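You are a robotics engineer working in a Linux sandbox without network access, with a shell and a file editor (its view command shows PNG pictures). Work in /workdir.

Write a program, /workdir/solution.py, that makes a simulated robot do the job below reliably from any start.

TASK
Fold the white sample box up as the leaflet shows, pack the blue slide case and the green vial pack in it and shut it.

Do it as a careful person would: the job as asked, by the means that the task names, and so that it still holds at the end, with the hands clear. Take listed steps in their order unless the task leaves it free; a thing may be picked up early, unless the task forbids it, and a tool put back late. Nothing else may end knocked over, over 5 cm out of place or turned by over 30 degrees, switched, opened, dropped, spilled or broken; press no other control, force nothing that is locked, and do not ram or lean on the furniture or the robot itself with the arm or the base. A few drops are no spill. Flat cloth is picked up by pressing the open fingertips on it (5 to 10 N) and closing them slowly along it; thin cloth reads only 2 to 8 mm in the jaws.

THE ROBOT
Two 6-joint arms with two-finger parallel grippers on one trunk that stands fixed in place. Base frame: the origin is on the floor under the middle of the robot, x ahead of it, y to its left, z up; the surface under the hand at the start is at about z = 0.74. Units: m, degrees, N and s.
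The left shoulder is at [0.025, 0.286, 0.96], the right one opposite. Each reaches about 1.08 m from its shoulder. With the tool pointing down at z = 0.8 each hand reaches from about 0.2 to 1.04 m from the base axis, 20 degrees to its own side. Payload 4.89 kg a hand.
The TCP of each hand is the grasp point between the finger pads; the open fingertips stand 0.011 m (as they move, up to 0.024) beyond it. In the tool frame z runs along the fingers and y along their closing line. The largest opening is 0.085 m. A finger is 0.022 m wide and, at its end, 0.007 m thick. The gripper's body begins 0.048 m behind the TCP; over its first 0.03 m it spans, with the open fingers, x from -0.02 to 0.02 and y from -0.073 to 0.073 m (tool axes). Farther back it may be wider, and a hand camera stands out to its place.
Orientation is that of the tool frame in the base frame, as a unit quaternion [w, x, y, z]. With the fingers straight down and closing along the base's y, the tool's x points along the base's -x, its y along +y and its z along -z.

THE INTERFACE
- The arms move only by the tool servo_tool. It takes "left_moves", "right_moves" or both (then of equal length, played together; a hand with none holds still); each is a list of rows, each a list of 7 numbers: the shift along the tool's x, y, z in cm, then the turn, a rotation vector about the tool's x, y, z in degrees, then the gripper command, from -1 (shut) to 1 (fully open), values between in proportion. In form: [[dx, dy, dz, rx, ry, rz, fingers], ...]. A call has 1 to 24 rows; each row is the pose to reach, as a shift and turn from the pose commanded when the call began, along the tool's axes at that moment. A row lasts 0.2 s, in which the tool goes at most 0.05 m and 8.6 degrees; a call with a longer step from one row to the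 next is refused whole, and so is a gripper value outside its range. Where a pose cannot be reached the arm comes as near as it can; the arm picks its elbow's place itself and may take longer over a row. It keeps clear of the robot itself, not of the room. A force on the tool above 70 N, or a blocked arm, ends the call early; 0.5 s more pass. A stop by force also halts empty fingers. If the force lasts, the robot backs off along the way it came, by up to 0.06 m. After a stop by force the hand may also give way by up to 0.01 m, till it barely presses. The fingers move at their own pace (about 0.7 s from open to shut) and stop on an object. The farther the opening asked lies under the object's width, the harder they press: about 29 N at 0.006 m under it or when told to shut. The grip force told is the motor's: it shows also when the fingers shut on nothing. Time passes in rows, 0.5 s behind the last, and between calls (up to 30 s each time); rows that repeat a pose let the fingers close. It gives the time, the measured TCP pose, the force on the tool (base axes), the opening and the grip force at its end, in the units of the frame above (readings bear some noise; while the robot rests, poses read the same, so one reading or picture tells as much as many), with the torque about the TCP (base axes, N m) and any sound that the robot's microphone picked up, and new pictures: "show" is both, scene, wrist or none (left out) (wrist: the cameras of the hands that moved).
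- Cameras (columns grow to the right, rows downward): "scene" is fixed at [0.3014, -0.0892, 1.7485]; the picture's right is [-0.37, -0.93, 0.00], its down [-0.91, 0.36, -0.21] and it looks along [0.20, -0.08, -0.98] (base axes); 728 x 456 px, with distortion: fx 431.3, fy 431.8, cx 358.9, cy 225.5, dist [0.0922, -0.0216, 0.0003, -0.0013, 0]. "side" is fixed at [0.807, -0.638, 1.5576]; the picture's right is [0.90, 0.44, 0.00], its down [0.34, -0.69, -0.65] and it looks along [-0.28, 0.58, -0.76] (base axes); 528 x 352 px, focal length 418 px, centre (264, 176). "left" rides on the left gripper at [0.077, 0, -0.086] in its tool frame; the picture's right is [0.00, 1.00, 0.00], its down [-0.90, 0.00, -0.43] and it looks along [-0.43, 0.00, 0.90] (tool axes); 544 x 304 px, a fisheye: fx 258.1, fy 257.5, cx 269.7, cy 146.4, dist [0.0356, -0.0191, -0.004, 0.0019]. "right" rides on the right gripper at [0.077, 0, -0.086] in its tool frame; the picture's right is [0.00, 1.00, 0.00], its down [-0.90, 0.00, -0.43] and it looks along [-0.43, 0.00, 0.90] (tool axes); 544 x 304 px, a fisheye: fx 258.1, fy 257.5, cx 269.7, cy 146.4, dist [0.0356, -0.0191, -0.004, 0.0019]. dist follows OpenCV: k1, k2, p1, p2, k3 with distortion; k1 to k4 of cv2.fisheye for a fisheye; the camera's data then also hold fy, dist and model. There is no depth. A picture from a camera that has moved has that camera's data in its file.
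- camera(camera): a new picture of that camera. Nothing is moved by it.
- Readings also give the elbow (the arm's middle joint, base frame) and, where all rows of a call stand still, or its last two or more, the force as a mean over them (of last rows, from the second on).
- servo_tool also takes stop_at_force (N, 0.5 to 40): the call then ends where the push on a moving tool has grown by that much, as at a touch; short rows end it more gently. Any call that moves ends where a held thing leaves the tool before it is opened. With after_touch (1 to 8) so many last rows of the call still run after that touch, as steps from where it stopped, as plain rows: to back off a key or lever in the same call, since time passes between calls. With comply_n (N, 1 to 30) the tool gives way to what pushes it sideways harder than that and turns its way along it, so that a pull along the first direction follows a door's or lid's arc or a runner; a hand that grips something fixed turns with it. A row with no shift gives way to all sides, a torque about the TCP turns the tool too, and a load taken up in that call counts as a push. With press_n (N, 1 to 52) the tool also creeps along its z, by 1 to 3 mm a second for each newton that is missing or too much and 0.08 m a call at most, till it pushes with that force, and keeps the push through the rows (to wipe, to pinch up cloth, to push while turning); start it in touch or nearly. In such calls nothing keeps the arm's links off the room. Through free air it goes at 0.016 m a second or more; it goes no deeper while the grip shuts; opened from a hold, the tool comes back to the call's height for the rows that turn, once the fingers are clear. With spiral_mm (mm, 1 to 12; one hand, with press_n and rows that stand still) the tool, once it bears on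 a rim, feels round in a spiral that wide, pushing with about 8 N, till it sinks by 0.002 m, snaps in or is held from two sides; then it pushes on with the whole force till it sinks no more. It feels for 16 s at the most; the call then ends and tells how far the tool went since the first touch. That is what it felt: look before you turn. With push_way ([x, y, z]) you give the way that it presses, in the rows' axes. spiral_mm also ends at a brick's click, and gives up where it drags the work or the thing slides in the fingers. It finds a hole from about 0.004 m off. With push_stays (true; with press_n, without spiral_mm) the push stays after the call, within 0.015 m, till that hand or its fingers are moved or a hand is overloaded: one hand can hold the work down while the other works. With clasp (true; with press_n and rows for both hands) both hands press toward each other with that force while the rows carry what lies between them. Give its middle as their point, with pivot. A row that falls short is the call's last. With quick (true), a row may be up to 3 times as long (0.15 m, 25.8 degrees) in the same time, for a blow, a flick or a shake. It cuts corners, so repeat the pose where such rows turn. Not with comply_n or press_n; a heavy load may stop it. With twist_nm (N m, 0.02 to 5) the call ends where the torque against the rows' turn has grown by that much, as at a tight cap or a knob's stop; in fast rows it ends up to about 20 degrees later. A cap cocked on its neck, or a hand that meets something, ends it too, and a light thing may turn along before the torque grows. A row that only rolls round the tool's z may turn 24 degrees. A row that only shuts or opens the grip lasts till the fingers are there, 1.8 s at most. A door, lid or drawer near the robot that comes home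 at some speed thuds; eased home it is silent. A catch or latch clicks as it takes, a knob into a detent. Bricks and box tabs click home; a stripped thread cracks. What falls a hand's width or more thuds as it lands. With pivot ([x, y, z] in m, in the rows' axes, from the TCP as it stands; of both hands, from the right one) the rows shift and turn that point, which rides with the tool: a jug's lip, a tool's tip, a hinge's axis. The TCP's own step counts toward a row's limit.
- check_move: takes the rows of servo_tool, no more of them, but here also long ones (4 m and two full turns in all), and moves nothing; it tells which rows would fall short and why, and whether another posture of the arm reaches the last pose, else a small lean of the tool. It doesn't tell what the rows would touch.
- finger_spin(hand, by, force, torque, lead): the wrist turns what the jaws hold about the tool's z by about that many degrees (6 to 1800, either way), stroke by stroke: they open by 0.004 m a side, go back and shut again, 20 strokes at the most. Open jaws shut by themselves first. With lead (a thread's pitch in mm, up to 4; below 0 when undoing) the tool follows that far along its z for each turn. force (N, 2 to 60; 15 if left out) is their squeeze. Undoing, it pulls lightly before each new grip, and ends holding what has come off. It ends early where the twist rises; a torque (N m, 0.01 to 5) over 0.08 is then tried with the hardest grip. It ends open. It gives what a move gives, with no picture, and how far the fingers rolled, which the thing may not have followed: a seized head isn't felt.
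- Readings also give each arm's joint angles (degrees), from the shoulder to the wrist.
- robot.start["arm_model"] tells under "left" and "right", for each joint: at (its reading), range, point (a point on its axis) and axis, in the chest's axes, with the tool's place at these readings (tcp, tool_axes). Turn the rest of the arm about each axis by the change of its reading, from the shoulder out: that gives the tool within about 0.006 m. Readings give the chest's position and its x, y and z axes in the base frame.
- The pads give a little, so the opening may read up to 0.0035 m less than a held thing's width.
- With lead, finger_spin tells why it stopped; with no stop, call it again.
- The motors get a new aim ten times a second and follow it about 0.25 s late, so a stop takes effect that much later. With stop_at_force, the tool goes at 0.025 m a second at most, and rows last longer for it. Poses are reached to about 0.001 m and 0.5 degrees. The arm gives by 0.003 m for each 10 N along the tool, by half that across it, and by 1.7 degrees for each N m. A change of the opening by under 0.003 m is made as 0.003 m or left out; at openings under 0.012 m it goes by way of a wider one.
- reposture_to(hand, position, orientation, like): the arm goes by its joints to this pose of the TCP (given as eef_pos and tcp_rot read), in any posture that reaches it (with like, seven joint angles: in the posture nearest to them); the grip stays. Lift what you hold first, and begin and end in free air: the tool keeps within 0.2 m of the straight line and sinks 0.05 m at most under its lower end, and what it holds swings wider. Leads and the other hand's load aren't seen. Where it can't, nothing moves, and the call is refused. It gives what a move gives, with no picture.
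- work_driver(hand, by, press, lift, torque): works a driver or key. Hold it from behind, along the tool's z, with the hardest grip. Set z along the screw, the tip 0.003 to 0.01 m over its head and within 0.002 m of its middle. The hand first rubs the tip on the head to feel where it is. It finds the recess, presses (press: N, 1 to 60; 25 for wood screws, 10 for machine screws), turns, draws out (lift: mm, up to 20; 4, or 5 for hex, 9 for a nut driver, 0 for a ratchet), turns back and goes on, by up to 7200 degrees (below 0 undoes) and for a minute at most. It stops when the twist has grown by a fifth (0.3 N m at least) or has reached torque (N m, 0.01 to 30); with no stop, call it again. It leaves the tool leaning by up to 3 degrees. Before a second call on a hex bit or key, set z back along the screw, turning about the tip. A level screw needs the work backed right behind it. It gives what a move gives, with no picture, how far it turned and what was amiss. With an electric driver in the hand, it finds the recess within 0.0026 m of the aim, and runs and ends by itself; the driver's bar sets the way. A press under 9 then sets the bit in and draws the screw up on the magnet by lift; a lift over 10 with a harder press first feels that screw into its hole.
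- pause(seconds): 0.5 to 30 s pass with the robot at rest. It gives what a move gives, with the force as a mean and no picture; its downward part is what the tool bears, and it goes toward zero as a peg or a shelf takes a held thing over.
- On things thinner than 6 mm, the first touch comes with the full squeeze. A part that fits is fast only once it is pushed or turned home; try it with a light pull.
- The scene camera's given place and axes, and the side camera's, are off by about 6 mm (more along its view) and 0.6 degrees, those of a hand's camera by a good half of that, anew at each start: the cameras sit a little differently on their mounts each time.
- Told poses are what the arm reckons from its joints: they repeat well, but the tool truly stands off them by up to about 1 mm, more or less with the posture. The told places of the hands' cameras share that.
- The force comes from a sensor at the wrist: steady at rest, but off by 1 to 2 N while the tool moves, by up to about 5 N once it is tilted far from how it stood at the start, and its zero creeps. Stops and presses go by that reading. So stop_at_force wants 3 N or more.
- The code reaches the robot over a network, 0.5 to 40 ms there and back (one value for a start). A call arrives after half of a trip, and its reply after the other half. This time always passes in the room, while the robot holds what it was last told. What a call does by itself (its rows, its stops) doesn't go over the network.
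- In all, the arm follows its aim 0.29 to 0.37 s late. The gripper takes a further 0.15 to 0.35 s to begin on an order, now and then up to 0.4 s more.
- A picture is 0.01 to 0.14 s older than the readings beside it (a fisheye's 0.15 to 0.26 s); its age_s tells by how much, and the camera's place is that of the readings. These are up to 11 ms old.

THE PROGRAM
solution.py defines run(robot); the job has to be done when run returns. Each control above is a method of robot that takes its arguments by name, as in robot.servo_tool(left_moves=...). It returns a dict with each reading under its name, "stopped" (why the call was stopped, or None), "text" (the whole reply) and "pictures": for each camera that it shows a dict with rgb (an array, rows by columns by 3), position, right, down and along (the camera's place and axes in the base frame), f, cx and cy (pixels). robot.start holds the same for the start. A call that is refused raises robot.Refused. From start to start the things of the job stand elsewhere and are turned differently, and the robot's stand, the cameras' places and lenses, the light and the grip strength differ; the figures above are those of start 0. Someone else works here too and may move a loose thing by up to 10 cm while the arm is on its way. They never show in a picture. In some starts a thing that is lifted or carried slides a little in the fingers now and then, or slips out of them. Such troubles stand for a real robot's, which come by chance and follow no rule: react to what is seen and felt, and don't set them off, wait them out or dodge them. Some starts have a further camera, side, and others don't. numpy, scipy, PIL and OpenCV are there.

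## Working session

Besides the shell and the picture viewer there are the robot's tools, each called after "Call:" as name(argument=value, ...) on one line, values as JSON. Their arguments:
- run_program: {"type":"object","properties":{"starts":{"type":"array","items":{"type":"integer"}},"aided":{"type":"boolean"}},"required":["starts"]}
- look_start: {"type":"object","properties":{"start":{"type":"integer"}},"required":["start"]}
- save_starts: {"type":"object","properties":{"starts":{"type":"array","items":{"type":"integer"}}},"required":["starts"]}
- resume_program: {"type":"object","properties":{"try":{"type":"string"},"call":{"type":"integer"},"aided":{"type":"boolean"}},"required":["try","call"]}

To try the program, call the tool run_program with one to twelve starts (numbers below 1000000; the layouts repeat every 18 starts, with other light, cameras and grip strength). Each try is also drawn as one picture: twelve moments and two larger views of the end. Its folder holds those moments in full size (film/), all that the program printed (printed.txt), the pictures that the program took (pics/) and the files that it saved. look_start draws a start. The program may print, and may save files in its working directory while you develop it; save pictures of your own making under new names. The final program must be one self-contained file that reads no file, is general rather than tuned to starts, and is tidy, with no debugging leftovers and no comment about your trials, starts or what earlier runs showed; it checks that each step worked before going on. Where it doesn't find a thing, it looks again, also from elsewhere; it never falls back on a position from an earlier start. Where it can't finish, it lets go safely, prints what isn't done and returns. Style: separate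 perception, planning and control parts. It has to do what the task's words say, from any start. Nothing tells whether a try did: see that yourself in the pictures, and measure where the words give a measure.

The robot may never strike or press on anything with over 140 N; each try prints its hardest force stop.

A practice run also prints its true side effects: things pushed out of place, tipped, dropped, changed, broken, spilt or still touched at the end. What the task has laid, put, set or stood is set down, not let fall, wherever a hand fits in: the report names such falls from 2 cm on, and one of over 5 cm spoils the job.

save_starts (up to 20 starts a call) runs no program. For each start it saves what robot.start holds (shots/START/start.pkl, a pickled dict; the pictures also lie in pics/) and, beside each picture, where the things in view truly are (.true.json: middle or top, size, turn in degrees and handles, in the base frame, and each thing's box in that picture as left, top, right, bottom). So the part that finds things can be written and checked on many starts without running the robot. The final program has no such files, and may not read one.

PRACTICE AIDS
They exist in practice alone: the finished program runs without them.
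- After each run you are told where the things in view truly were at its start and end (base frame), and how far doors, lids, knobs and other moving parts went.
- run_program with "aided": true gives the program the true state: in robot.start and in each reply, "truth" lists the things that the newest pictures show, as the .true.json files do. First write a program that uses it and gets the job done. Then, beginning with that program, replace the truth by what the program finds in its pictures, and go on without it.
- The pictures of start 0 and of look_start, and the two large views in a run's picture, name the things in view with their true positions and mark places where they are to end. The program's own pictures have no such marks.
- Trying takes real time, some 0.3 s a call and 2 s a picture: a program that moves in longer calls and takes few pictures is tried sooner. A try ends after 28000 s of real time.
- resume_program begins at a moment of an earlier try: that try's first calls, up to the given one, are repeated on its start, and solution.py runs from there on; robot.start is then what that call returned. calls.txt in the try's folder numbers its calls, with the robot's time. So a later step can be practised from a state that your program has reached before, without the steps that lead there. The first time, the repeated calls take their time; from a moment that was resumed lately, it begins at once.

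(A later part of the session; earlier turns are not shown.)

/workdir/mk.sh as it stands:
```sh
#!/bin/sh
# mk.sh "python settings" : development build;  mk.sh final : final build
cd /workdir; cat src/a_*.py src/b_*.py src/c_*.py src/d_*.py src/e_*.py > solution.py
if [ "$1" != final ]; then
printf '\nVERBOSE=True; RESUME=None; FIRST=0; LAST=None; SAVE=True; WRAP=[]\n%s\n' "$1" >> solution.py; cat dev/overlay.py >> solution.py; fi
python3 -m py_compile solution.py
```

Call:
run_program(starts=[16,32], aided=true)

```text
start 16: the program ran to its end; ended at 649 s after 326 calls; force stops 0; side effects: none; picture: runs/058_start16/film.png
truly, at the start (base frame, m): white sample box middle [0.435, 0.02, 0.741], turned -179.0 degrees; blue slide case middle [0.359, 0.304, 0.749], turned -116.0 degrees; white sample box inside top [0.435, 0.018, 0.743], turned -179.0 degrees; green vial pack middle [0.33, -0.343, 0.749], turned -102.0 degrees; white sample box left lid wing middle [0.534, -0.167, 0.741], turned to 0.0 degrees (shut 90.0, open 0.0); white sample box lid flap middle [0.44, -0.252, 0.741], turned to 0.0 degrees (shut 90.0, open 0.0); white sample box lid middle [0.438, -0.166, 0.741], turned to 0.0 degrees (shut 90.0, open 0.0); box leaflet middle [0.799, 0.065, 0.873], turned -76.0 degrees; white sample box left front ear middle [0.538, 0.119, 0.741], turned to -0.0 degrees (shut 90.0, open 0.0); white sample box left back ear middle [0.542, -0.073, 0.741], turned to 0.0 degrees (shut 90.0, open 0.0); white sample box back wall middle [0.437, -0.076, 0.741], turned to -0.0 degrees (shut 90.0, open 0.0); white sample box inner wall middle [0.431, 0.17, 0.741], turned to 0.0 degrees (shut 90.0, open 0.0); white sample box right lid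 wing middle [0.343, -0.171, 0.741], turned to 0.0 degrees (shut 90.0, open 0.0); white sample box wall top middle [0.432, 0.143, 0.741], turned to -0.0 degrees (shut 90.0, open 0.0); white sample box front wall middle [0.433, 0.116, 0.741], turned to -0.0 degrees (shut 90.0, open 0.0); white sample box left side middle [0.54, 0.022, 0.741], turned to -0.0 degrees (shut 90.0, open 0.0)
truly, at the end (base frame, m): white sample box middle [0.442, 0.025, 0.741], turned -180.0 degrees; blue slide case middle [0.406, 0.018, 0.752], turned -90.0 degrees; white sample box inside top [0.442, 0.023, 0.743], turned -180.0 degrees; green vial pack middle [0.47, 0.021, 0.752], turned -90.0 degrees
truly, parts that move: white sample box left lid wing turns from 90 (shut) to 0 (open) degrees: 0 at the start, 0 to 151.4 on the way, 88 at the end; white sample box lid flap turns from 90 (shut) to 0 (open) degrees: 0 at the start, -7.5 to 103.8 on the way, 86.6 at the end; white sample box lid turns from 90 (shut) to 0 (open) degrees: 0 at the start, -0.4 to 93 on the way, 93 at the end; white sample box left front ear turns from 90 (shut) to 0 (open) degrees: -0 at the start, -0.8 to 153 on the way, 89.6 at the end; white sample box left back ear turns from 90 (shut) to 0 (open) degrees: 0 at the start, -0.8 to 161.5 on the way, 89.4 at the end; white sample box back wall turns from 90 (shut) to 0 (open) degrees: -0 at the start, -1.4 to 90.7 on the way, 87.4 at the end; white sample box inner wall turns from 90 (shut) to 0 (open) degrees: 0 at the start, 0 to 109.2 on the way, 86.1 at the end; white sample box right lid wing turns from 90 (shut) to 0 (open) degrees: 0 at the start, 0 to 153 on the way, 88.8 at the end
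70s c37 == 0  box[0, 0],-0
149s c78 == 1 Ls=78 Rs=77 box[-1, 0],0
186s c92 == 2 Ls=76 Rs=75 Lfe=89 Rfe=88 box[0, -1],0
224s c114 == 3 fw=38 wt=10 iw=8 box[1, -1],0
280s c147 == 4 Ls=90 Rfe=90 fw=90 wt=95 iw=85 box[3, 0],0
326s c166 == 5 Rs=90 Lbe=94 Rbe=94 wt=93 box[0, -1],0
384s c200 == 6 bw=41 lid=9 box[0, -1],-0
471s c234 == 7 bw=39 Lw=88 flap=51 box[0, -1],0
492s c245 !! stopped in row 8 (left hand): the held thing left the tool; the commanded pose is now the measured one lid=13 Rw=90 box[-1, -1],0
595s c299 == 8  box[-1, -1],-0
649s c326 == 9  box[-2, -1],-0
649s c326 DONE  box[-2, -1],-0

start 32: the program ran to its end; ended at 634 s after 322 calls; force stops 0; side effects: none; picture: runs/058_start32/film.png
truly, at the start (base frame, m): white sample box middle [0.421, -0.004, 0.741], turned -93.0 degrees; blue slide case middle [0.436, 0.27, 0.749], turned 121.0 degrees; white sample box inside top [0.422, -0.004, 0.743], turned -93.0 degrees; green vial pack middle [0.404, -0.219, 0.749], turned -103.0 degrees; white sample box right lid wing middle [0.605, -0.107, 0.741], turned to 0.0 degrees (shut 90.0, open 0.0); white sample box right back ear middle [0.511, -0.113, 0.741], turned to 0.0 degrees (shut 90.0, open 0.0); white sample box right side middle [0.416, -0.109, 0.741], turned to -0.0 degrees (shut 90.0, open 0.0); white sample box left lid wing middle [0.614, 0.083, 0.741], turned to 0.0 degrees (shut 90.0, open 0.0); white sample box left back ear middle [0.52, 0.097, 0.741], turned to 0.0 degrees (shut 90.0, open 0.0); white sample box lid middle [0.607, -0.012, 0.741], turned to -0.0 degrees (shut 90.0, open 0.0); white sample box back wall middle [0.516, -0.008, 0.741], turned to -0.0 degrees (shut 90.0, open 0.0); white sample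 box lid flap middle [0.692, -0.016, 0.741], turned to 0.0 degrees (shut 90.0, open 0.0); box leaflet middle [0.895, -0.101, 0.873], turned -80.0 degrees; white sample box left side middle [0.425, 0.102, 0.741], turned to -0.0 degrees (shut 90.0, open 0.0); white sample box right front ear middle [0.318, -0.105, 0.741], turned to -0.0 degrees (shut 90.0, open 0.0)
truly, at the end (base frame, m): white sample box middle [0.544, 0.017, 0.741], turned -178.0 degrees; blue slide case middle [0.509, 0.018, 0.752], turned 92.0 degrees; white sample box inside top [0.544, 0.016, 0.743], turned -178.0 degrees; green vial pack middle [0.572, 0.015, 0.752], turned -88.0 degrees
truly, parts that move: white sample box right lid wing turns from 90 (shut) to 0 (open) degrees: 0 at the start, 0 to 150.6 on the way, 87.8 at the end; white sample box right back ear turns from 90 (shut) to 0 (open) degrees: 0 at the start, -0.3 to 164.2 on the way, 89.4 at the end; white sample box right side turns from 90 (shut) to 0 (open) degrees: -0 at the start, -0 to 133.9 on the way, 89.5 at the end; white sample box left lid wing turns from 90 (shut) to 0 (open) degrees: 0 at the start, 0 to 155.2 on the way, 90 at the end; white sample box left back ear turns from 90 (shut) to 0 (open) degrees: 0 at the start, -0.5 to 163 on the way, 89.4 at the end; white sample box lid turns from 90 (shut) to 0 (open) degrees: -0 at the start, -0.3 to 93.2 on the way, 93.2 at the end; white sample box back wall turns from 90 (shut) to 0 (open) degrees: -0 at the start, -0.9 to 90.7 on the way, 87.4 at the end; white sample box lid flap turns from 90 (shut) to 0 (open) degrees: 0 at the start, -7 to 102 on the way, 86.4 at the end
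116s c62 == 0  box[0, 1],0
195s c104 == 1 Ls=78 Rs=78 box[0, -1],-0
229s c118 == 2 Ls=75 Rs=75 Lfe=89 Rfe=89 box[0, -1],0
266s c140 == 3 fw=40 wt=8 iw=10 box[-1, -1],0
321s c172 == 4 Ls=90 Rs=90 fw=90 wt=95 iw=85 box[-2, -1],-0
366s c191 == 5 Lbe=95 Rbe=95 wt=93 box[0, 2],0
422s c224 == 6 bw=42 lid=10 box[1, 1],-0
505s c258 == 7 bw=39 Lw=91 flap=51 box[0, 1],0
581s c295 == 8 lid=13 Rw=88 box[0, -1],-0
634s c322 == 9  box[-1, -1],0
634s c322 DONE  box[-1, -1],0
```

```bash
cd /workdir; awk '/== 8/{f=1} f' runs/058_start16/trace.txt | cut -c1-170 | head -60
```

```text
== 8 pack the slide case and the vial pack
c235 475s l [-9.9, 35.2, 190.6] F[0.8, -1.4, -1.2] w0 Ls=90 Lfe=90 Rfe=90 Lbe=94 fw=89 wt=93 iw=86 bw=39 lid=13 Lw=88 Rw=90 flap=51
  box left share 0.83 err [1.2, 0.7],-0.0 at 442,23,-90 bw 49/38.6
  tray blue None
  tray green None
c237 479s l [-496.7, -38.4, 249.8] F[0.7, -0.1, -0.6] w0 r [542.9, -45.1, 250.5] F[0.3, -0.2, 0.1] w0 lid=13 Rw=90 flap=51
  blue scene at 360,305,0,64 true [359.0, 304.0, 0.0] 64.0 tilt 0
c239 482s l [-281.9, -79.5, 200.6] F[0.4, -0.9, -0.7] w65 Ls=90 Rs=90 Lfe=90 Rfe=90 Lbe=94 Rbe=94 fw=89 wt=93 iw=86 bw=39 Rw=90 flap=51
c240 484s l [-282.4, -79.5, 75.4] F[0.1, -0.3, 0.2] w65 Ls=90 Rs=90 Lfe=90 Rfe=90 Lbe=94 Rbe=94 fw=89 wt=93 iw=86 bw=39 Rw=90 flap=51
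  blue left at 360,304,0,63 true [359.0, 304.0, 0.0] 64.0 tilt 0
c242 485s l [-281.3, -79.2, 58.6] F[0.7, -0.3, 0.4] w65 Ls=90 Rs=90 Lfe=90 Rfe=90 Lbe=94 Rbe=94 fw=89 wt=93 iw=86 bw=39 Rw=90 flap=51
c243 488s l [-281.3, -79.0, 9.0] F[0.3, -0.9, 0.3] w65 Ls=90 Rs=90 Lfe=90 Rfe=90 Lbe=94 Rbe=94 fw=89 wt=93 iw=86 bw=39 Rw=90 flap=51
c244 490s l [-281.3, -79.2, 3.3] F[0.4, -0.9, 0.3] w39 Ls=90 Rs=90 Lfe=90 Rfe=90 Lbe=94 Rbe=94 fw=89 wt=93 iw=86 bw=39 Rw=90 flap=51
c245 492s l [-182.7, -52.0, 29.9] F[-0.2, -0.7, 0.5] w32 Ls=90 Rs=90 Lfe=90 Rfe=90 Lbe=94 Rbe=94 fw=89 wt=93 iw=86 bw=39 lid=13 Rw=90 STOP stopped in row 8 (left hand): t
  !! stopped in row 8 (left hand): the held thing left the tool; the commanded pose is now the measured one
c246 494s l [-182.7, -51.6, 130.0] F[0.3, -0.7, -0.6] w32 Ls=90 Rs=90 Lfe=90 Rfe=90 Lbe=94 Rbe=94 fw=89 wt=93 iw=86 bw=39 lid=13 Rw=90
c247 495s l [-182.8, -52.0, 139.8] F[-0.0, -0.4, -0.2] w32 Ls=90 Rs=90 Lfe=90 Rfe=90 Lbe=94 Rbe=94 fw=89 wt=93 iw=86 bw=39 lid=13 Rw=90
c248 498s l [-496.5, -39.4, 249.8] F[0.6, -0.2, -0.1] w0 lid=13 Rw=90 flap=51
c249 500s r [542.9, -45.1, 250.4] F[1.0, -0.8, -1.2] w12 lid=13 Rw=90 flap=51
c250 501s r [542.7, -45.2, 251.5] F[0.3, -0.3, -0.8] w12 lid=13 Rw=90 flap=51
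c251 502s r [543.0, -45.1, 261.5] F[-0.0, -0.6, -0.9] w12 lid=13 Rw=90 flap=51
c252 504s r [543.2, -45.1, 250.3] F[0.5, 0.2, 0.2] w0 lid=13 Rw=90 flap=51
c253 506s l [-496.5, -39.4, 249.7] F[0.6, -0.0, -0.2] w12 lid=13 Rw=90 flap=51
c254 507s l [-496.6, -39.6, 250.7] F[0.8, -0.3, -0.2] w12 lid=13 Rw=90 flap=51
c255 508s l [-496.6, -39.2, 260.5] F[0.6, -0.4, -0.8] w12 lid=13 Rw=90 flap=51
c256 510s l [-496.7, -39.0, 250.2] F[0.6, -0.4, 0.1] w0 lid=13 Rw=90 flap=51
c257 512s r [543.2, -45.1, 250.1] F[0.5, 0.2, 0.4] w12 lid=13 Rw=90 flap=51
c258 513s r [542.8, -45.2, 251.1] F[0.2, 0.3, 0.2] w12 lid=13 Rw=90 flap=51
c259 514s r [543.0, -45.1, 260.7] F[0.1, 0.6, -1.3] w12 lid=13 Rw=90 flap=51
c260 516s r [542.9, -44.9, 250.4] F[0.3, 0.1, 0.3] w0 lid=13 Rw=90 flap=51
c261 517s l [-496.8, -39.0, 250.2] F[0.5, -0.3, 0.1] w0 r [542.9, -44.9, 250.4] F[0.1, 0.2, 0.2] w0 lid=13 Rw=90 flap=51
  box scene share 0.88  at 442,25,-90 bw 49/
c263 521s l [-10.4, 34.3, 191.7] F[0.4, -2.3, -0.2] w0 Ls=90 Lfe=90 Rfe=90 Lbe=94 Rbe=94 fw=89 wt=93 iw=86 lid=13 Lw=88 Rw=90 flap=51
  box left share 0.86 err [1.3, 0.9],-0.0 at 442,23,-90 bw 49/
  tray blue None
  tray green None
c265 526s l [-497.5, -40.0, 250.1] F[1.0, -1.1, 0.2] w0 r [543.0, -44.6, 250.4] F[0.8, 0.3, -0.5] w0 lid=13 Rw=90 flap=51
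  blue scene at 387,206,0,66 true [386.0, 206.0, 0.0] 66.0 tilt 0
c267 529s l [-183.8, -54.5, 200.9] F[-0.4, -0.1, 0.0] w65 Ls=90 Rs=90 Lfe=90 Rfe=90 Lbe=94 Rbe=94 fw=89 wt=93 iw=86 bw=39 lid=13 Rw=90
c268 531s l [-183.0, -53.3, 75.8] F[0.5, -0.5, 0.7] w65 Ls=90 Rs=90 Lfe=90 Rfe=90 Lbe=94 Rbe=94 fw=89 wt=93 iw=86 bw=39 lid=13 Rw=90
  blue left at 387,205,0,66 true [386.0, 206.0, 0.0] 66.0 tilt 0
c270 532s l [-182.2, -53.2, 59.2] F[0.3, -0.4, -0.1] w65 Ls=90 Rs=90 Lfe=90 Rfe=90 Lbe=94 Rbe=94 fw=89 wt=93 iw=86 bw=39 lid=13 Rw=90
c271 535s l [-181.9, -52.9, 9.9] F[0.5, -0.4, 0.4] w65 Ls=90 Rs=90 Lfe=90 Rfe=90 Lbe=94 Rbe=94 fw=89 wt=93 iw=86 bw=39 lid=13 Rw=90
c272 538s l [-181.9, -52.9, 4.1] F[0.5, -0.4, 0.7] w39 Ls=90 Rs=90 Lfe=90 Rfe=90 Lbe=94 Rbe=94 fw=89 wt=93 iw=86 bw=39 lid=13 Rw=90
c273 539s l [-181.9, -53.2, 30.9] F[0.2, -0.6, -0.5] w39 Ls=90 Rs=90 Lfe=90 Rfe=90 Lbe=94 Rbe=94 fw=89 wt=93 iw=86 bw=39 lid=13 Rw=90
  blue left at 389,209,24,90 true [388.0, 205.0, 27.0] 90.0 tilt 0
c275 542s l [5.8, -34.0, 69.3] F[-0.1, -0.4, 0.4] w39 Ls=90 Rs=90 Lfe=90 Rfe=90 Lbe=94 Rbe=94 fw=89 wt=93 iw=86 bw=39 lid=13 Rw=90
c276 545s l [5.3, -33.8, 16.5] F[0.6, -0.0, 0.1] w39 Ls=90 Rs=90 Lfe=90 Rfe=90 Lbe=94 Rbe=94 fw=89 wt=93 iw=86 bw=39 lid=13 Rw=90
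c277 547s l [5.2, -33.5, 7.0] F[-0.9, -1.1, 5.8] w39 Ls=90 Rs=90 Lfe=90 Rfe=90 Lbe=94 Rbe=94 fw=89 wt=93 iw=86 bw=39 lid=13 Rw=90
c278 550s l [5.2, -33.5, 8.7] F[-0.2, 0.0, 0.6] w45 Ls=90 Rs=90 Lfe=90 Rfe=90 Lbe=94 Rbe=94 fw=89 wt=93 iw=86 bw=39 lid=13 Rw=90
c279 551s l [5.0, -33.6, 86.5] F[0.2, -0.5, -1.0] w45 Ls=90 Rs=90 Lfe=90 Rfe=90 Lbe=94 Rbe=94 fw=89 wt=93 iw=86 bw=39 lid=13 Rw=90
c280 555s l [-10.1, 35.3, 190.0] F[0.6, -1.0, -0.1] w0 Ls=90 Lfe=90 Rfe=90 Lbe=94 fw=89 wt=93 iw=86 bw=39 lid=13 Lw=88 Rw=90 flap=51
  box left share 0.87 err [1.0, 0.7],0.0 at 442,24,-90 bw 49/38.6
  tray blue [-34. -46.] [ 44. -12.]
  tray green None
c282 559s l [-496.3, -38.6, 249.7] F[1.2, -0.4, -0.6] w0 r [543.2, -45.6, 250.4] F[-0.6, -0.2, 0.0] w0 lid=13 Rw=90 flap=51
  green scene at 552,-382,0,77 true [553.0, -382.0, 0.0] 78.0 tilt 0
c284 562s r [406.0, 108.6, 201.0] F[0.4, -0.6, -0.6] w76 Ls=90 Lbe=94 Rbe=94 bw=39 lid=13 Lw=88 Rw=90 flap=51
c285 564s r [405.5, 108.9, 76.1] F[-0.2, 0.3, -0.1] w76 Ls=90 Lbe=94 Rbe=94 bw=39 lid=13 Lw=88 Rw=90 flap=51
  green right at 553,-382,0,78 true [553.0, -382.0, 0.0] 78.0 tilt 0
```

View /workdir/runs/058_start16/film.png

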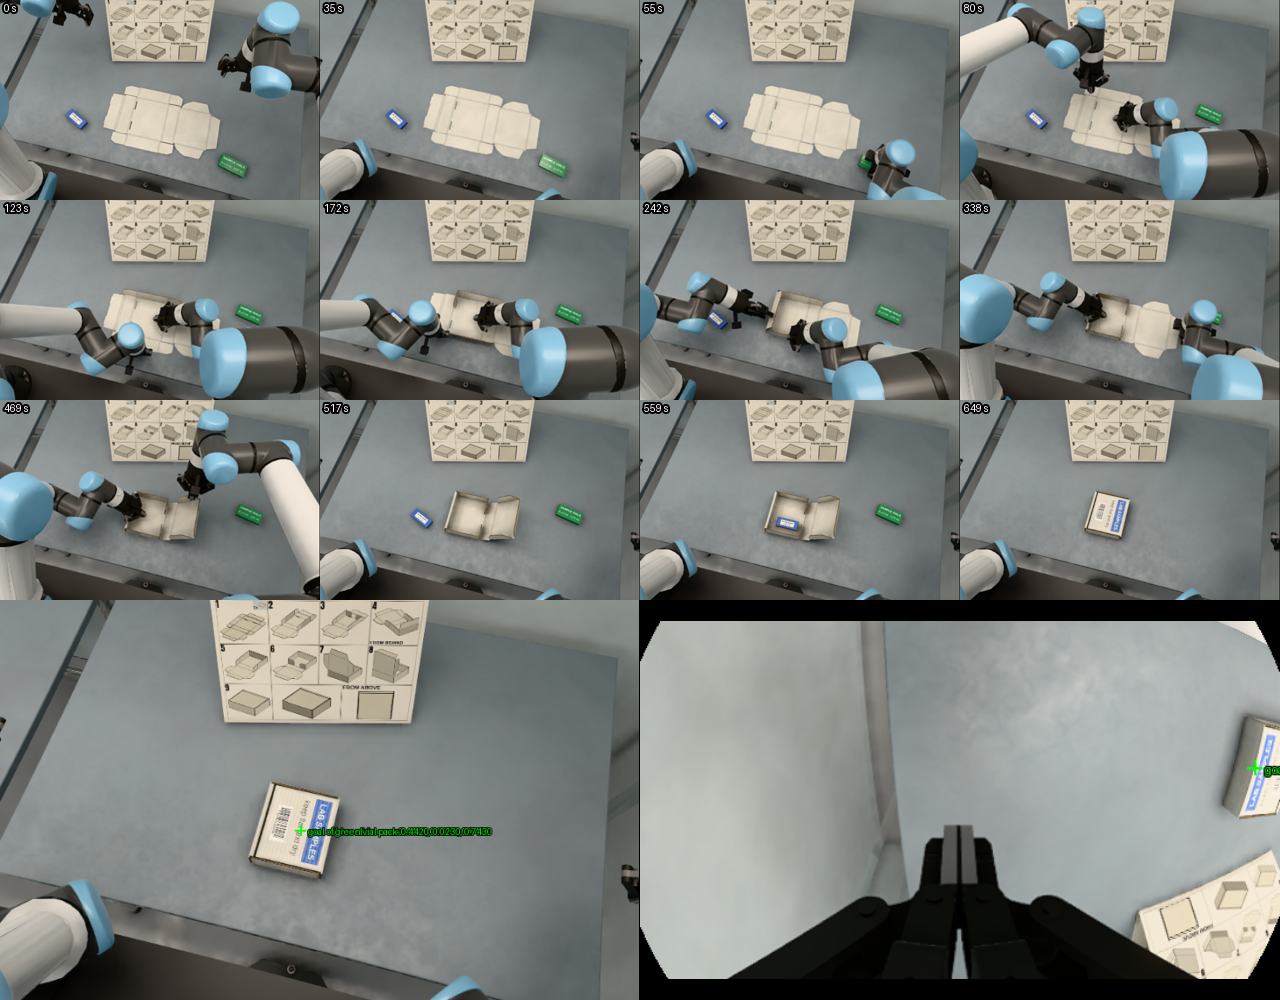

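Call:
run_program(starts=[26,33,35,18,19], aided=true)

```text
start 26: the program ran to its end; ended at 645 s after 318 calls; force stops 0; side effects: none; picture: runs/059_start26/film.png
truly, at the start (base frame, m): white sample box middle [0.589, -0.045, 0.741], turned -100.0 degrees; blue slide case middle [0.687, 0.229, 0.749], turned 134.0 degrees; white sample box inside top [0.591, -0.046, 0.743], turned -100.0 degrees; green vial pack middle [0.528, -0.272, 0.749], turned -160.0 degrees; white sample box left side middle [0.608, 0.059, 0.741], turned to -0.0 degrees (shut 90.0, open 0.0); white sample box right back ear middle [0.665, -0.166, 0.741], turned to 0.0 degrees (shut 90.0, open 0.0); white sample box left front ear middle [0.512, 0.075, 0.741], turned to -0.0 degrees (shut 90.0, open 0.0); white sample box right lid wing middle [0.759, -0.172, 0.741], turned to 0.0 degrees (shut 90.0, open 0.0); white sample box left back ear middle [0.701, 0.042, 0.741], turned to 0.0 degrees (shut 90.0, open 0.0); white sample box right side middle [0.571, -0.149, 0.741], turned to -0.0 degrees (shut 90.0, open 0.0); white sample box left lid wing middle [0.792, 0.016, 0.741], turned to 0.0 degrees (shut 90.0, open 0.0); white sample box right front ear middle [0.475, -0.132, 0.741], turned to -0.0 degrees (shut 90.0, open 0.0); white sample box front wall middle [0.495, -0.029, 0.741], turned to -0.0 degrees (shut 90.0, open 0.0); white sample box back wall middle [0.684, -0.062, 0.741], turned to -0.0 degrees (shut 90.0, open 0.0); white sample box lid middle [0.773, -0.078, 0.741], turned to -0.0 degrees (shut 90.0, open 0.0); white sample box wall top middle [0.468, -0.024, 0.741], turned to -0.0 degrees (shut 90.0, open 0.0)
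truly, at the end (base frame, m): white sample box middle [0.563, 0.019, 0.741], turned 180.0 degrees; blue slide case middle [0.528, 0.021, 0.752], turned 90.0 degrees; white sample box inside top [0.563, 0.018, 0.743], turned 180.0 degrees; green vial pack middle [0.591, 0.015, 0.752], turned -90.0 degrees
truly, parts that move: white sample box left side turns from 90 (shut) to 0 (open) degrees: -0 at the start, -0 to 134.7 on the way, 89.6 at the end; white sample box right back ear turns from 90 (shut) to 0 (open) degrees: 0 at the start, -0.1 to 162.5 on the way, 89.4 at the end; white sample box left front ear turns from 90 (shut) to 0 (open) degrees: -0 at the start, -0.9 to 154.2 on the way, 89.6 at the end; white sample box right lid wing turns from 90 (shut) to 0 (open) degrees: 0 at the start, 0 to 151.8 on the way, 88.1 at the end; white sample box left back ear turns from 90 (shut) to 0 (open) degrees: 0 at the start, -0.9 to 164.9 on the way, 89.4 at the end; white sample box right side turns from 90 (shut) to 0 (open) degrees: -0 at the start, -0 to 132.6 on the way, 89.6 at the end; white sample box left lid wing turns from 90 (shut) to 0 (open) degrees: 0 at the start, 0 to 149.7 on the way, 87.8 at the end; white sample box right front ear turns from 90 (shut) to 0 (open) degrees: -0 at the start, -0 to 151.3 on the way, 89.6 at the end
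116s c57 == 0  box[0, 0],-0
194s c98 == 1 Ls=78 Rs=77 box[0, -1],0
229s c112 == 2 Ls=76 Rs=75 Lfe=89 Rfe=88 box[0, -2],-0
266s c134 == 3 fw=39 wt=8 iw=11 box[1, -1],-0
323s c167 == 4 Ls=90 Rs=90 Rfe=90 fw=90 wt=95 iw=85 box[1, 0],-0
369s c186 == 5 Lbe=96 Rbe=94 box[0, 0],0
426s c220 == 6 bw=41 lid=9 box[1, -1],-0
511s c254 == 7 bw=39 Lw=88 flap=50 box[1, 0],0
592s c291 == 8 lid=14 Rw=89 box[0, -1],0
645s c318 == 9  box[-3, -1],0
645s c318 DONE  box[-3, -1],0

start 33: the program ran to its end; ended at 629 s after 306 calls; force stops 0; side effects: none; picture: runs/059_start33/film.png
truly, at the start (base frame, m): white sample box middle [0.517, 0.046, 0.741], turned -121.0 degrees; blue slide case middle [0.443, 0.277, 0.749], turned 47.0 degrees; white sample box inside top [0.519, 0.046, 0.743], turned -121.0 degrees; green vial pack middle [0.419, -0.228, 0.749], turned 138.0 degrees; white sample box right back ear middle [0.544, -0.093, 0.741], turned to 0.0 degrees (shut 90.0, open 0.0); white sample box right lid wing middle [0.63, -0.133, 0.741], turned to 0.0 degrees (shut 90.0, open 0.0); white sample box right side middle [0.463, -0.044, 0.741], turned to -0.0 degrees (shut 90.0, open 0.0); white sample box back wall middle [0.599, -0.003, 0.741], turned to -0.0 degrees (shut 90.0, open 0.0); white sample box lid middle [0.677, -0.05, 0.741], turned to -0.0 degrees (shut 90.0, open 0.0); white sample box lid flap middle [0.75, -0.094, 0.741], turned to 0.0 degrees (shut 90.0, open 0.0); white sample box right front ear middle [0.379, 0.006, 0.741], turned to -0.0 degrees (shut 90.0, open 0.0); box leaflet middle [0.945, 0.174, 0.873], turned -96.0 degrees; white sample box left side middle [0.572, 0.137, 0.741], turned to -0.0 degrees (shut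 90.0, open 0.0); white sample box left front ear middle [0.488, 0.187, 0.741], turned to -0.0 degrees (shut 90.0, open 0.0); white sample box left lid wing middle [0.728, 0.03, 0.741], turned to 0.0 degrees (shut 90.0, open 0.0); white sample box front wall middle [0.435, 0.096, 0.741], turned to -0.0 degrees (shut 90.0, open 0.0)
truly, at the end (base frame, m): white sample box middle [0.548, 0.019, 0.741], turned -180.0 degrees; blue slide case middle [0.512, 0.015, 0.752], turned 90.0 degrees; white sample box inside top [0.548, 0.017, 0.743], turned -180.0 degrees; green vial pack middle [0.574, 0.021, 0.752], turned 90.0 degrees
truly, parts that move: white sample box right back ear turns from 90 (shut) to 0 (open) degrees: 0 at the start, -0.1 to 163.5 on the way, 89.4 at the end; white sample box right lid wing turns from 90 (shut) to 0 (open) degrees: 0 at the start, 0 to 153.3 on the way, 88.9 at the end; white sample box right side turns from 90 (shut) to 0 (open) degrees: -0 at the start, -0.1 to 132.3 on the way, 89.6 at the end; white sample box back wall turns from 90 (shut) to 0 (open) degrees: -0 at the start, -1 to 90.7 on the way, 87.4 at the end; white sample box lid turns from 90 (shut) to 0 (open) degrees: -0 at the start, -0.2 to 92.9 on the way, 92.9 at the end; white sample box lid flap turns from 90 (shut) to 0 (open) degrees: 0 at the start, -7.4 to 104 on the way, 86.6 at the end; white sample box right front ear turns from 90 (shut) to 0 (open) degrees: -0 at the start, -0 to 152.1 on the way, 89.6 at the end; white sample box left side turns from 90 (shut) to 0 (open) degrees: -0 at the start, -0.1 to 134.4 on the way, 89.6 at the end
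90s c47 == 0  box[0, 0],-0
170s c88 == 1 Ls=78 Rs=77 box[1, 0],-0
205s c102 == 2 Ls=75 Rs=74 Lfe=88 Rfe=88 box[1, 0],0
244s c124 == 3 fw=38 wt=9 iw=10 box[1, -1],-0
303s c156 == 4 Ls=90 Lfe=90 Rfe=90 fw=90 wt=95 iw=85 box[2, -1],0
351s c175 == 5 Rs=90 Lbe=96 Rbe=95 box[1, 0],0
407s c208 == 6 bw=41 lid=9 box[2, 0],0
494s c242 == 7 bw=38 Lw=88 flap=51 box[0, -1],-0
575s c279 == 8 lid=14 Rw=90 box[2, 0],-0
629s c306 == 9  box[-1, 0],-0
629s c306 DONE  box[-1, 0],-0

start 35: the program ran to its end; ended at 648 s after 325 calls; force stops 0; side effects: none; picture: runs/059_start35/film.png
truly, at the start (base frame, m): white sample box middle [0.56, 0.009, 0.741], turned -146.0 degrees; blue slide case middle [0.528, 0.273, 0.749], turned -155.0 degrees; white sample box inside top [0.561, 0.008, 0.743], turned -146.0 degrees; green vial pack middle [0.445, -0.277, 0.749], turned -122.0 degrees; white sample box right back ear middle [0.525, -0.129, 0.741], turned to 0.0 degrees (shut 90.0, open 0.0); white sample box right lid wing middle [0.586, -0.201, 0.741], turned to 0.0 degrees (shut 90.0, open 0.0); white sample box back wall middle [0.613, -0.07, 0.741], turned to -0.0 degrees (shut 90.0, open 0.0); white sample box lid middle [0.664, -0.145, 0.741], turned to 0.0 degrees (shut 90.0, open 0.0); white sample box right side middle [0.472, -0.05, 0.741], turned to -0.0 degrees (shut 90.0, open 0.0); white sample box lid flap middle [0.712, -0.217, 0.741], turned to 0.0 degrees (shut 90.0, open 0.0); white sample box left lid wing middle [0.744, -0.095, 0.741], turned to 0.0 degrees (shut 90.0, open 0.0); white sample box left back ear middle [0.701, -0.011, 0.741], turned to 0.0 degrees (shut 90.0, open 0.0); white sample box right front ear middle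 [0.418, 0.031, 0.741], turned to -0.0 degrees (shut 90.0, open 0.0); white sample box left front ear middle [0.593, 0.149, 0.741], turned to -0.0 degrees (shut 90.0, open 0.0); white sample box front wall middle [0.507, 0.089, 0.741], turned to -0.0 degrees (shut 90.0, open 0.0); white sample box left side middle [0.648, 0.068, 0.741], turned to -0.0 degrees (shut 90.0, open 0.0)
truly, at the end (base frame, m): white sample box middle [0.548, 0.014, 0.741], turned -179.0 degrees; blue slide case middle [0.513, 0.009, 0.752], turned -90.0 degrees; white sample box inside top [0.548, 0.013, 0.743], turned -179.0 degrees; green vial pack middle [0.575, 0.011, 0.752], turned -89.0 degrees
truly, parts that move: white sample box right back ear turns from 90 (shut) to 0 (open) degrees: 0 at the start, -0.2 to 164.2 on the way, 89.4 at the end; white sample box right lid wing turns from 90 (shut) to 0 (open) degrees: 0 at the start, 0 to 152.5 on the way, 88.6 at the end; white sample box back wall turns from 90 (shut) to 0 (open) degrees: -0 at the start, -0.7 to 90.7 on the way, 87.3 at the end; white sample box lid turns from 90 (shut) to 0 (open) degrees: 0 at the start, -0.2 to 92.7 on the way, 92.7 at the end; white sample box right side turns from 90 (shut) to 0 (open) degrees: -0 at the start, -0 to 133.1 on the way, 89.5 at the end; white sample box lid flap turns from 90 (shut) to 0 (open) degrees: 0 at the start, -7.5 to 102.5 on the way, 86.9 at the end; white sample box left lid wing turns from 90 (shut) to 0 (open) degrees: 0 at the start, 0 to 149.3 on the way, 87.7 at the end; white sample box left back ear turns from 90 (shut) to 0 (open) degrees: 0 at the start, -0.8 to 163.3 on the way, 89.4 at the end
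117s c62 == 0  box[-1, 0],0
195s c104 == 1 Ls=78 Rs=77 box[-1, 0],0
230s c118 == 2 Ls=75 Rs=74 Lfe=89 Rfe=88 box[-1, 0],0
268s c139 == 3 fw=40 wt=7 iw=12 box[-1, 0],0
327s c174 == 4 Ls=90 Rfe=90 fw=90 wt=95 iw=85 box[-2, 0],0
373s c193 == 5 Rs=90 Lbe=95 Rbe=95 wt=93 box[-1, 0],0
430s c227 == 6 bw=40 lid=11 box[0, 0],-0
515s c261 == 7 bw=37 Lw=87 flap=50 box[-1, -1],0
594s c298 == 8 lid=14 box[0, -1],0
648s c325 == 9  box[-2, 0],1
648s c325 DONE  box[-2, 0],1

start 18: the program ran to its end; ended at 645 s after 322 calls; force stops 0; side effects: none; picture: runs/059_start18/film.png
truly, at the start (base frame, m): white sample box middle [0.448, -0.075, 0.741], turned -95.0 degrees; blue slide case middle [0.475, 0.128, 0.749], turned 173.0 degrees; white sample box inside top [0.45, -0.075, 0.743], turned -95.0 degrees; green vial pack middle [0.47, -0.372, 0.749], turned -134.0 degrees; white sample box left back ear middle [0.553, 0.021, 0.741], turned to 0.0 degrees (shut 90.0, open 0.0); white sample box left side middle [0.458, 0.031, 0.741], turned to -0.0 degrees (shut 90.0, open 0.0); white sample box left lid wing middle [0.646, 0.002, 0.741], turned to 0.0 degrees (shut 90.0, open 0.0); white sample box back wall middle [0.544, -0.084, 0.741], turned to -0.0 degrees (shut 90.0, open 0.0); white sample box left front ear middle [0.361, 0.04, 0.741], turned to -0.0 degrees (shut 90.0, open 0.0); white sample box lid middle [0.634, -0.092, 0.741], turned to -0.0 degrees (shut 90.0, open 0.0); white sample box front wall middle [0.353, -0.066, 0.741], turned to -0.0 degrees (shut 90.0, open 0.0); white sample box lid flap middle [0.719, -0.1, 0.741], turned to 0.0 degrees (shut 90.0, open 0.0); white sample box right lid wing middle [0.628, -0.187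, 0.741], turned to 0.0 degrees (shut 90.0, open 0.0); white sample box right back ear middle [0.533, -0.189, 0.741], turned to 0.0 degrees (shut 90.0, open 0.0); white sample box wall top middle [0.326, -0.063, 0.741], turned to -0.0 degrees (shut 90.0, open 0.0)
truly, at the end (base frame, m): white sample box middle [0.548, 0.017, 0.741], turned 180.0 degrees; blue slide case middle [0.514, 0.018, 0.752], turned 90.0 degrees; white sample box inside top [0.548, 0.015, 0.743], turned 180.0 degrees; green vial pack middle [0.576, 0.014, 0.752], turned -91.0 degrees
truly, parts that move: white sample box left back ear turns from 90 (shut) to 0 (open) degrees: 0 at the start, -1.2 to 164.6 on the way, 89.4 at the end; white sample box left side turns from 90 (shut) to 0 (open) degrees: -0 at the start, -0.1 to 134.9 on the way, 89.6 at the end; white sample box left lid wing turns from 90 (shut) to 0 (open) degrees: 0 at the start, 0 to 150.9 on the way, 87.8 at the end; white sample box back wall turns from 90 (shut) to 0 (open) degrees: -0 at the start, -1.3 to 90.7 on the way, 87.3 at the end; white sample box left front ear turns from 90 (shut) to 0 (open) degrees: -0 at the start, -1.2 to 153.8 on the way, 89.6 at the end; white sample box lid turns from 90 (shut) to 0 (open) degrees: -0 at the start, -0.6 to 92.6 on the way, 92.6 at the end; white sample box front wall turns from 90 (shut) to 0 (open) degrees: -0 at the start, -0.1 to 90.7 on the way, 89.4 at the end; white sample box lid flap turns from 90 (shut) to 0 (open) degrees: 0 at the start, -7.3 to 103.7 on the way, 86.9 at the end
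116s c62 == 0  box[1, -1],-0
194s c104 == 1 Ls=78 Rs=77 box[2, -1],0
229s c118 == 2 Ls=76 Rs=75 Lfe=89 Rfe=87 box[1, -1],0
267s c140 == 3 fw=39 wt=7 iw=12 box[2, 0],0
325s c172 == 4 Ls=90 Rs=90 Rfe=90 fw=90 wt=95 iw=85 box[2, -1],0
371s c191 == 5 Lbe=96 Rbe=94 box[1, -1],0
428s c224 == 6 bw=42 lid=10 box[1, -1],0
513s c258 == 7 bw=39 Lw=88 flap=50 box[1, -1],1
592s c295 == 8 lid=14 Rw=88 box[2, -1],0
645s c322 == 9  box[-2, -1],0
645s c322 DONE  box[-2, -1],0

start 19: the program ran to its end; ended at 666 s after 331 calls; force stops 0; side effects: none; picture: runs/059_start19/film.png
truly, at the start (base frame, m): white sample box middle [0.495, 0.045, 0.741], turned -128.0 degrees; blue slide case middle [0.475, 0.325, 0.749], turned 160.0 degrees; white sample box inside top [0.496, 0.044, 0.743], turned -128.0 degrees; green vial pack middle [0.518, -0.324, 0.749], turned -105.0 degrees; white sample box left front ear middle [0.484, 0.188, 0.741], turned to -0.0 degrees (shut 90.0, open 0.0); white sample box left side middle [0.56, 0.128, 0.741], turned to -0.0 degrees (shut 90.0, open 0.0); white sample box right lid wing middle [0.584, -0.147, 0.741], turned to 0.0 degrees (shut 90.0, open 0.0); white sample box right back ear middle [0.504, -0.097, 0.741], turned to 0.0 degrees (shut 90.0, open 0.0); white sample box lid middle [0.641, -0.071, 0.741], turned to 0.0 degrees (shut 90.0, open 0.0); white sample box lid flap middle [0.708, -0.124, 0.741], turned to 0.0 degrees (shut 90.0, open 0.0); white sample box left back ear middle [0.635, 0.069, 0.741], turned to 0.0 degrees (shut 90.0, open 0.0); white sample box back wall middle [0.57, -0.014, 0.741], turned to -0.0 degrees (shut 90.0, open 0.0); white sample box front wall middle [0.42, 0.104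, 0.741], turned to -0.0 degrees (shut 90.0, open 0.0); white sample box wall top middle [0.398, 0.121, 0.741], turned to -0.0 degrees (shut 90.0, open 0.0); white sample box inner wall middle [0.377, 0.138, 0.741], turned to 0.0 degrees (shut 90.0, open 0.0); white sample box right side middle [0.429, -0.038, 0.741], turned to -0.0 degrees (shut 90.0, open 0.0)
truly, at the end (base frame, m): white sample box middle [0.549, 0.019, 0.741], turned 180.0 degrees; blue slide case middle [0.513, 0.02, 0.752], turned 90.0 degrees; white sample box inside top [0.549, 0.017, 0.743], turned 180.0 degrees; green vial pack middle [0.575, 0.016, 0.752], turned -90.0 degrees
truly, parts that move: white sample box left front ear turns from 90 (shut) to 0 (open) degrees: -0 at the start, -0.2 to 152.8 on the way, 89.6 at the end; white sample box left side turns from 90 (shut) to 0 (open) degrees: -0 at the start, -0.1 to 134.2 on the way, 89.5 at the end; white sample box right lid wing turns from 90 (shut) to 0 (open) degrees: 0 at the start, 0 to 152.4 on the way, 88.4 at the end; white sample box right back ear turns from 90 (shut) to 0 (open) degrees: 0 at the start, -0.1 to 166.4 on the way, 89.4 at the end; white sample box lid turns from 90 (shut) to 0 (open) degrees: 0 at the start, -0.2 to 92.5 on the way, 92.5 at the end; white sample box lid flap turns from 90 (shut) to 0 (open) degrees: 0 at the start, -7.6 to 102 on the way, 87.1 at the end; white sample box left back ear turns from 90 (shut) to 0 (open) degrees: 0 at the start, -0.2 to 162.9 on the way, 89.4 at the end; white sample box back wall turns from 90 (shut) to 0 (open) degrees: -0 at the start, -0.9 to 90.7 on the way, 87.3 at the end
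53s c27 !! the green vial pack was not gripped  box[0, -1],-0
127s c71 == 0  box[0, -1],0
206s c112 == 1 Ls=78 Rs=77 box[1, -1],0
241s c126 == 2 Ls=74 Rs=74 Lfe=88 Rfe=87 box[1, -1],-0
280s c148 == 3 fw=38 wt=7 iw=12 box[0, -1],-0
343s c181 == 4 Ls=90 Lfe=90 Rfe=90 fw=90 wt=95 iw=85 box[0, -1],0
390s c200 == 5 Rs=90 Lbe=94 Rbe=97 wt=93 box[0, 0],0
446s c233 == 6 bw=42 lid=9 box[1, -1],0
532s c267 == 7 bw=38 Lw=87 flap=50 box[1, -1],0
612s c304 == 8 lid=14 Rw=89 box[1, -1],-0
666s c331 == 9  box[-1, 0],1
666s c331 DONE  box[-1, 0],1
```

```bash
cd /workdir; head -50 runs/059_start19/trace.txt | cut -c1-190
```

```text
== 0 make room for the blank
c1 3s l [400.1, 519.2, 249.9] F[0.4, 0.0, 0.5] w0 r [399.7, -519.5, 250.0] F[0.5, -0.3, 0.6] w0 
  box scene share 1.00  at 498,42,-38 
c4 8s l [39.6, -0.2, 199.8] F[-0.2, 0.4, 0.5] w0 
c6 11s l [39.6, -0.1, 199.9] F[0.3, 0.5, 0.3] w0 
c8 15s l [39.6, -0.1, 199.9] F[0.0, 0.3, 0.0] w0 
c10 19s l [-373.7, 312.6, 249.5] F[-0.1, -0.5, 0.8] w0 
c11 23s r [39.5, 0.1, 199.7] F[0.9, 0.0, 0.0] w0 
c13 27s r [39.7, 0.4, 200.0] F[0.7, -0.2, 0.3] w0 
c15 30s r [39.6, 0.3, 200.0] F[0.5, -0.1, 0.1] w0 
c17 34s r [272.0, -502.4, 250.0] F[0.7, 0.7, 0.6] w0 
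  calib  {'scene': [8.0, 0.1, -5.9, -0.1, -0.6, -0.1], 'left': [5.8, 1.0, -3.8, -0.1, -0.3, 0.1], 'right': [-3.8, 4.6, -1.6, 0.4, -0.2, -0.1]}
c18 40s l [-373.6, 312.8, 249.6] F[-0.2, 0.2, 0.3] w0 r [271.6, -501.9, 250.1] F[0.8, 0.6, 0.4] w0 
  box scene share 1.00  at 496,45,-38 
  blue scene at 476,327,0,161 true [475.0, 325.0, 0.0] 160.0 tilt 0
  green scene at 520,-325,0,75 true [518.0, -324.0, 0.0] 75.0 tilt 0
c21 42s l [-368.7, 313.3, 249.6] F[-0.1, 0.2, 0.4] w0 r [274.3, -503.0, 250.1] F[0.9, 0.5, 0.5] w0 
  box scene share 1.00  at 496,45,-38 
  blue scene at 476,327,0,161 true [475.0, 325.0, 0.0] 160.0 tilt 0
  green scene at 520,-325,0,75 true [518.0, -324.0, 0.0] 75.0 tilt 0
c23 47s r [248.3, -274.8, 200.3] F[0.6, -0.3, 0.1] w76 
c24 49s r [248.3, -275.4, 75.2] F[0.0, 0.0, 0.0] w76 
  green right at 517,-324,0,75 true [518.0, -324.0, 0.0] 75.0 tilt 0
c26 50s r [245.8, -276.2, 58.5] F[0.0, -1.0, -0.4] w76 
c27 53s r [245.5, -276.6, 18.0] F[0.3, -0.1, 1.8] w77  STOP stopped in row 12 (right hand): the force on the tool change
  !! the green vial pack was not gripped
c28 55s l [-368.8, 313.4, 249.4] F[-0.6, 0.0, 0.6] w12 
c29 56s l [-368.8, 313.5, 250.5] F[-0.4, 0.0, 0.4] w12 
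c30 57s l [-368.8, 313.8, 260.7] F[0.3, 0.2, 0.3] w12 
c31 58s l [-369.2, 313.0, 250.1] F[0.2, 0.4, 1.0] w0 
c32 60s r [244.9, -276.8, 117.9] F[0.5, -0.6, -0.2] w76 
c33 61s r [245.1, -276.8, 127.8] F[0.6, -0.1, -0.5] w76 
c34 64s r [274.7, -503.0, 249.8] F[0.4, -0.5, 0.0] w0 
c35 66s l [-369.2, 313.0, 249.9] F[-0.2, 0.2, 1.3] w12 
c36 67s l [-368.9, 313.1, 250.7] F[-0.2, 0.4, 1.5] w12 
c37 68s l [-369.2, 313.5, 260.6] F[0.0, -0.5, 0.2] w12 
c38 70s l [-369.0, 313.8, 250.3] F[0.2, -0.4, 1.1] w0 
c39 71s r [274.7, -502.7, 249.6] F[0.2, -0.2, -0.3] w12 
c40 72s r [274.4, -502.9, 250.2] F[-0.0, -0.8, 0.0] w12 
c41 73s r [275.2, -502.8, 260.3] F[0.2, -0.1, 0.0] w12 
c42 75s r [274.0, -503.5, 250.1] F[0.4, 0.6, -0.8] w0 
c43 76s l [-369.0, 313.8, 250.3] F[-0.0, -0.4, 1.3] w0 r [274.0, -503.5, 250.1] F[0.1, 0.2, -0.8] w0 
  box scene share 1.00  at 496,45,-38 
  blue scene at 476,327,0,161 true [475.0, 325.0, 0.0] 160.0 tilt 0
  green scene at 466,-346,0,67 true [464.0, -346.0, 0.0] 67.0 tilt 0
c45 81s r [218.4, -325.6, 199.9] F[0.9, 0.0, 0.9] w76 
c46 82s r [219.3, -326.2, 75.0] F[0.2, -0.2, 0.8] w76 
  green right at 463,-345,0,67 true [464.0, -346.0, 0.0] 67.0 tilt 0
c48 84s r [215.9, -326.5, 58.2] F[0.6, -0.1, 0.1] w76 
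c49 87s r [215.8, -326.6, 10.9] F[0.2, -0.4, 0.2] w76 
```

View /workdir/runs/059_start19/film.png

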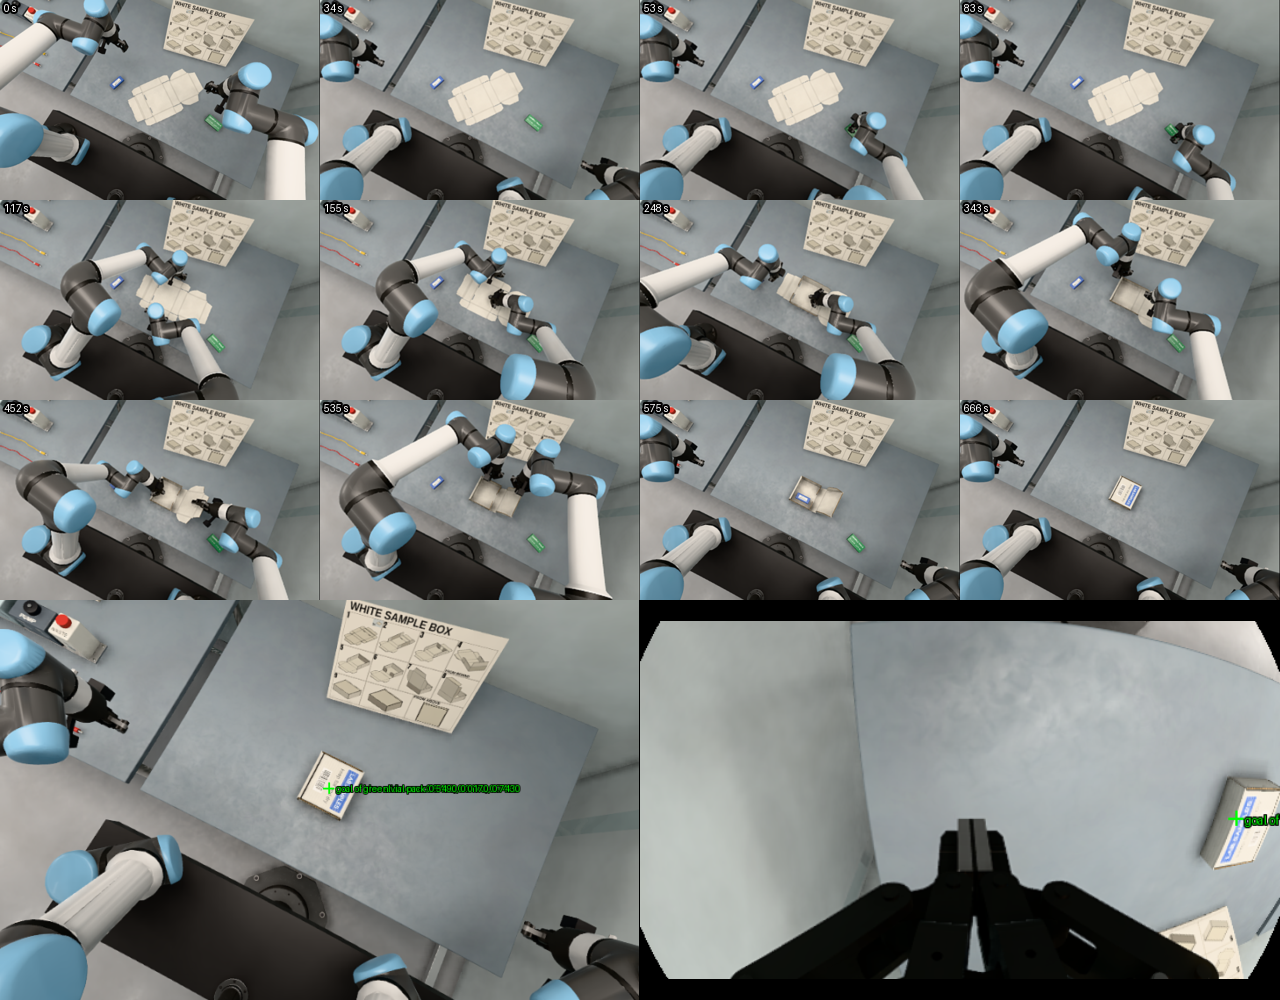

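```bash
cd /workdir; ./mk.sh final; python3 - <<'EOF'
import ast,re,collections
src=open('solution.py').read(); t=ast.parse(src)
names=collections.Counter()
for n in ast.walk(t):
    if isinstance(n,ast.Name) and isinstance(n.ctx,ast.Load): names[n.id]+=1
    if isinstance(n,ast.Attribute) and isinstance(n.ctx,ast.Load): names[n.attr]+=1
for n in ast.walk(t):
    if isinstance(n,(ast.FunctionDef,ast.ClassDef)) and not names[n.name] and not n.name.startswith('__'): print('unused def',n.name)
    if isinstance(n,ast.Name) and isinstance(n.ctx,ast.Store) and not names[n.id] and n.id!='_': print('unused var',n.id,n.lineno)
    if isinstance(n,ast.Attribute) and isinstance(n.ctx,ast.Store) and not names[n.attr]: print('unused attr',n.attr,n.lineno)
    if isinstance(n,ast.FunctionDef):
        used={m.id for m in ast.walk(n) if isinstance(m,ast.Name) and isinstance(m.ctx,ast.Load)}
        stored={m.id for m in ast.walk(n) if isinstance(m,ast.Name) and isinstance(m.ctx,ast.Store)}
        for a in n.args.args+n.args.kwonlyargs:
            if a.arg not in used and a.arg not in('self','_'): print('unused arg',n.name,a.arg)
        for v in stored-used-{'_'}: print('unused local',n.name,v)
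# defaults never overridden
calls=collections.defaultdict(list)
for n in ast.walk(t):
    if isinstance(n,ast.Call):
        f=n.func.attr if isinstance(n.func,ast.Attribute) else getattr(n.func,'id',None); calls[f].append(n)
for n in ast.walk(t):
    if isinstance(n,ast.FunctionDef):
        args=[a.arg for a in n.args.args if a.arg!='self']; d=args[len(args)-len(n.args.defaults):] if n.args.defaults else []
        for a in d+[k.arg for k in n.args.kwonlyargs]:
            i=args.index(a) if a in args else 99
            if not any(len(c.args)>i or any(k.arg==a for k in c.keywords) or (i<99 and any(isinstance(x,ast.Starred) for x in c.args)) for c in calls[n.name]): print('default never overridden',n.name,a)
EOF
grep -n "press(\|go_both(" solution.py
```

```text
unused def run
default never overridden go turn
default never overridden press stays
799:    def go_both(self, poses, step=35., **options):
829:    def press(self, hand, newtons, *poses, stays=True, **options):
883:            with suppress(Failed):
896:        self.hands.go_both(paths)
995:        hands.go_both(poses(path[:1], 10, 130))
996:        hands.go_both(poses(path[:1], 10, 8))
997:        hands.go_both(poses(path[:1], 10, .8), 2.5)
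998:        hands.go_both(poses(path[:1], -.7, .8), 2.5)
999:        hands.go_both(poses(path, -.7, .8))
1000:        hands.go_both(poses(path[-1:], 6, .8), 4.)
1001:        hands.go_both(poses(path[-1:], 6, 80))
1071:        hands.press(hand, newtons)
1206:        hands.press('right', 15)
1224:        hands.press('right', 45)
1388:            with suppress(Failed, robot.Refused):
```

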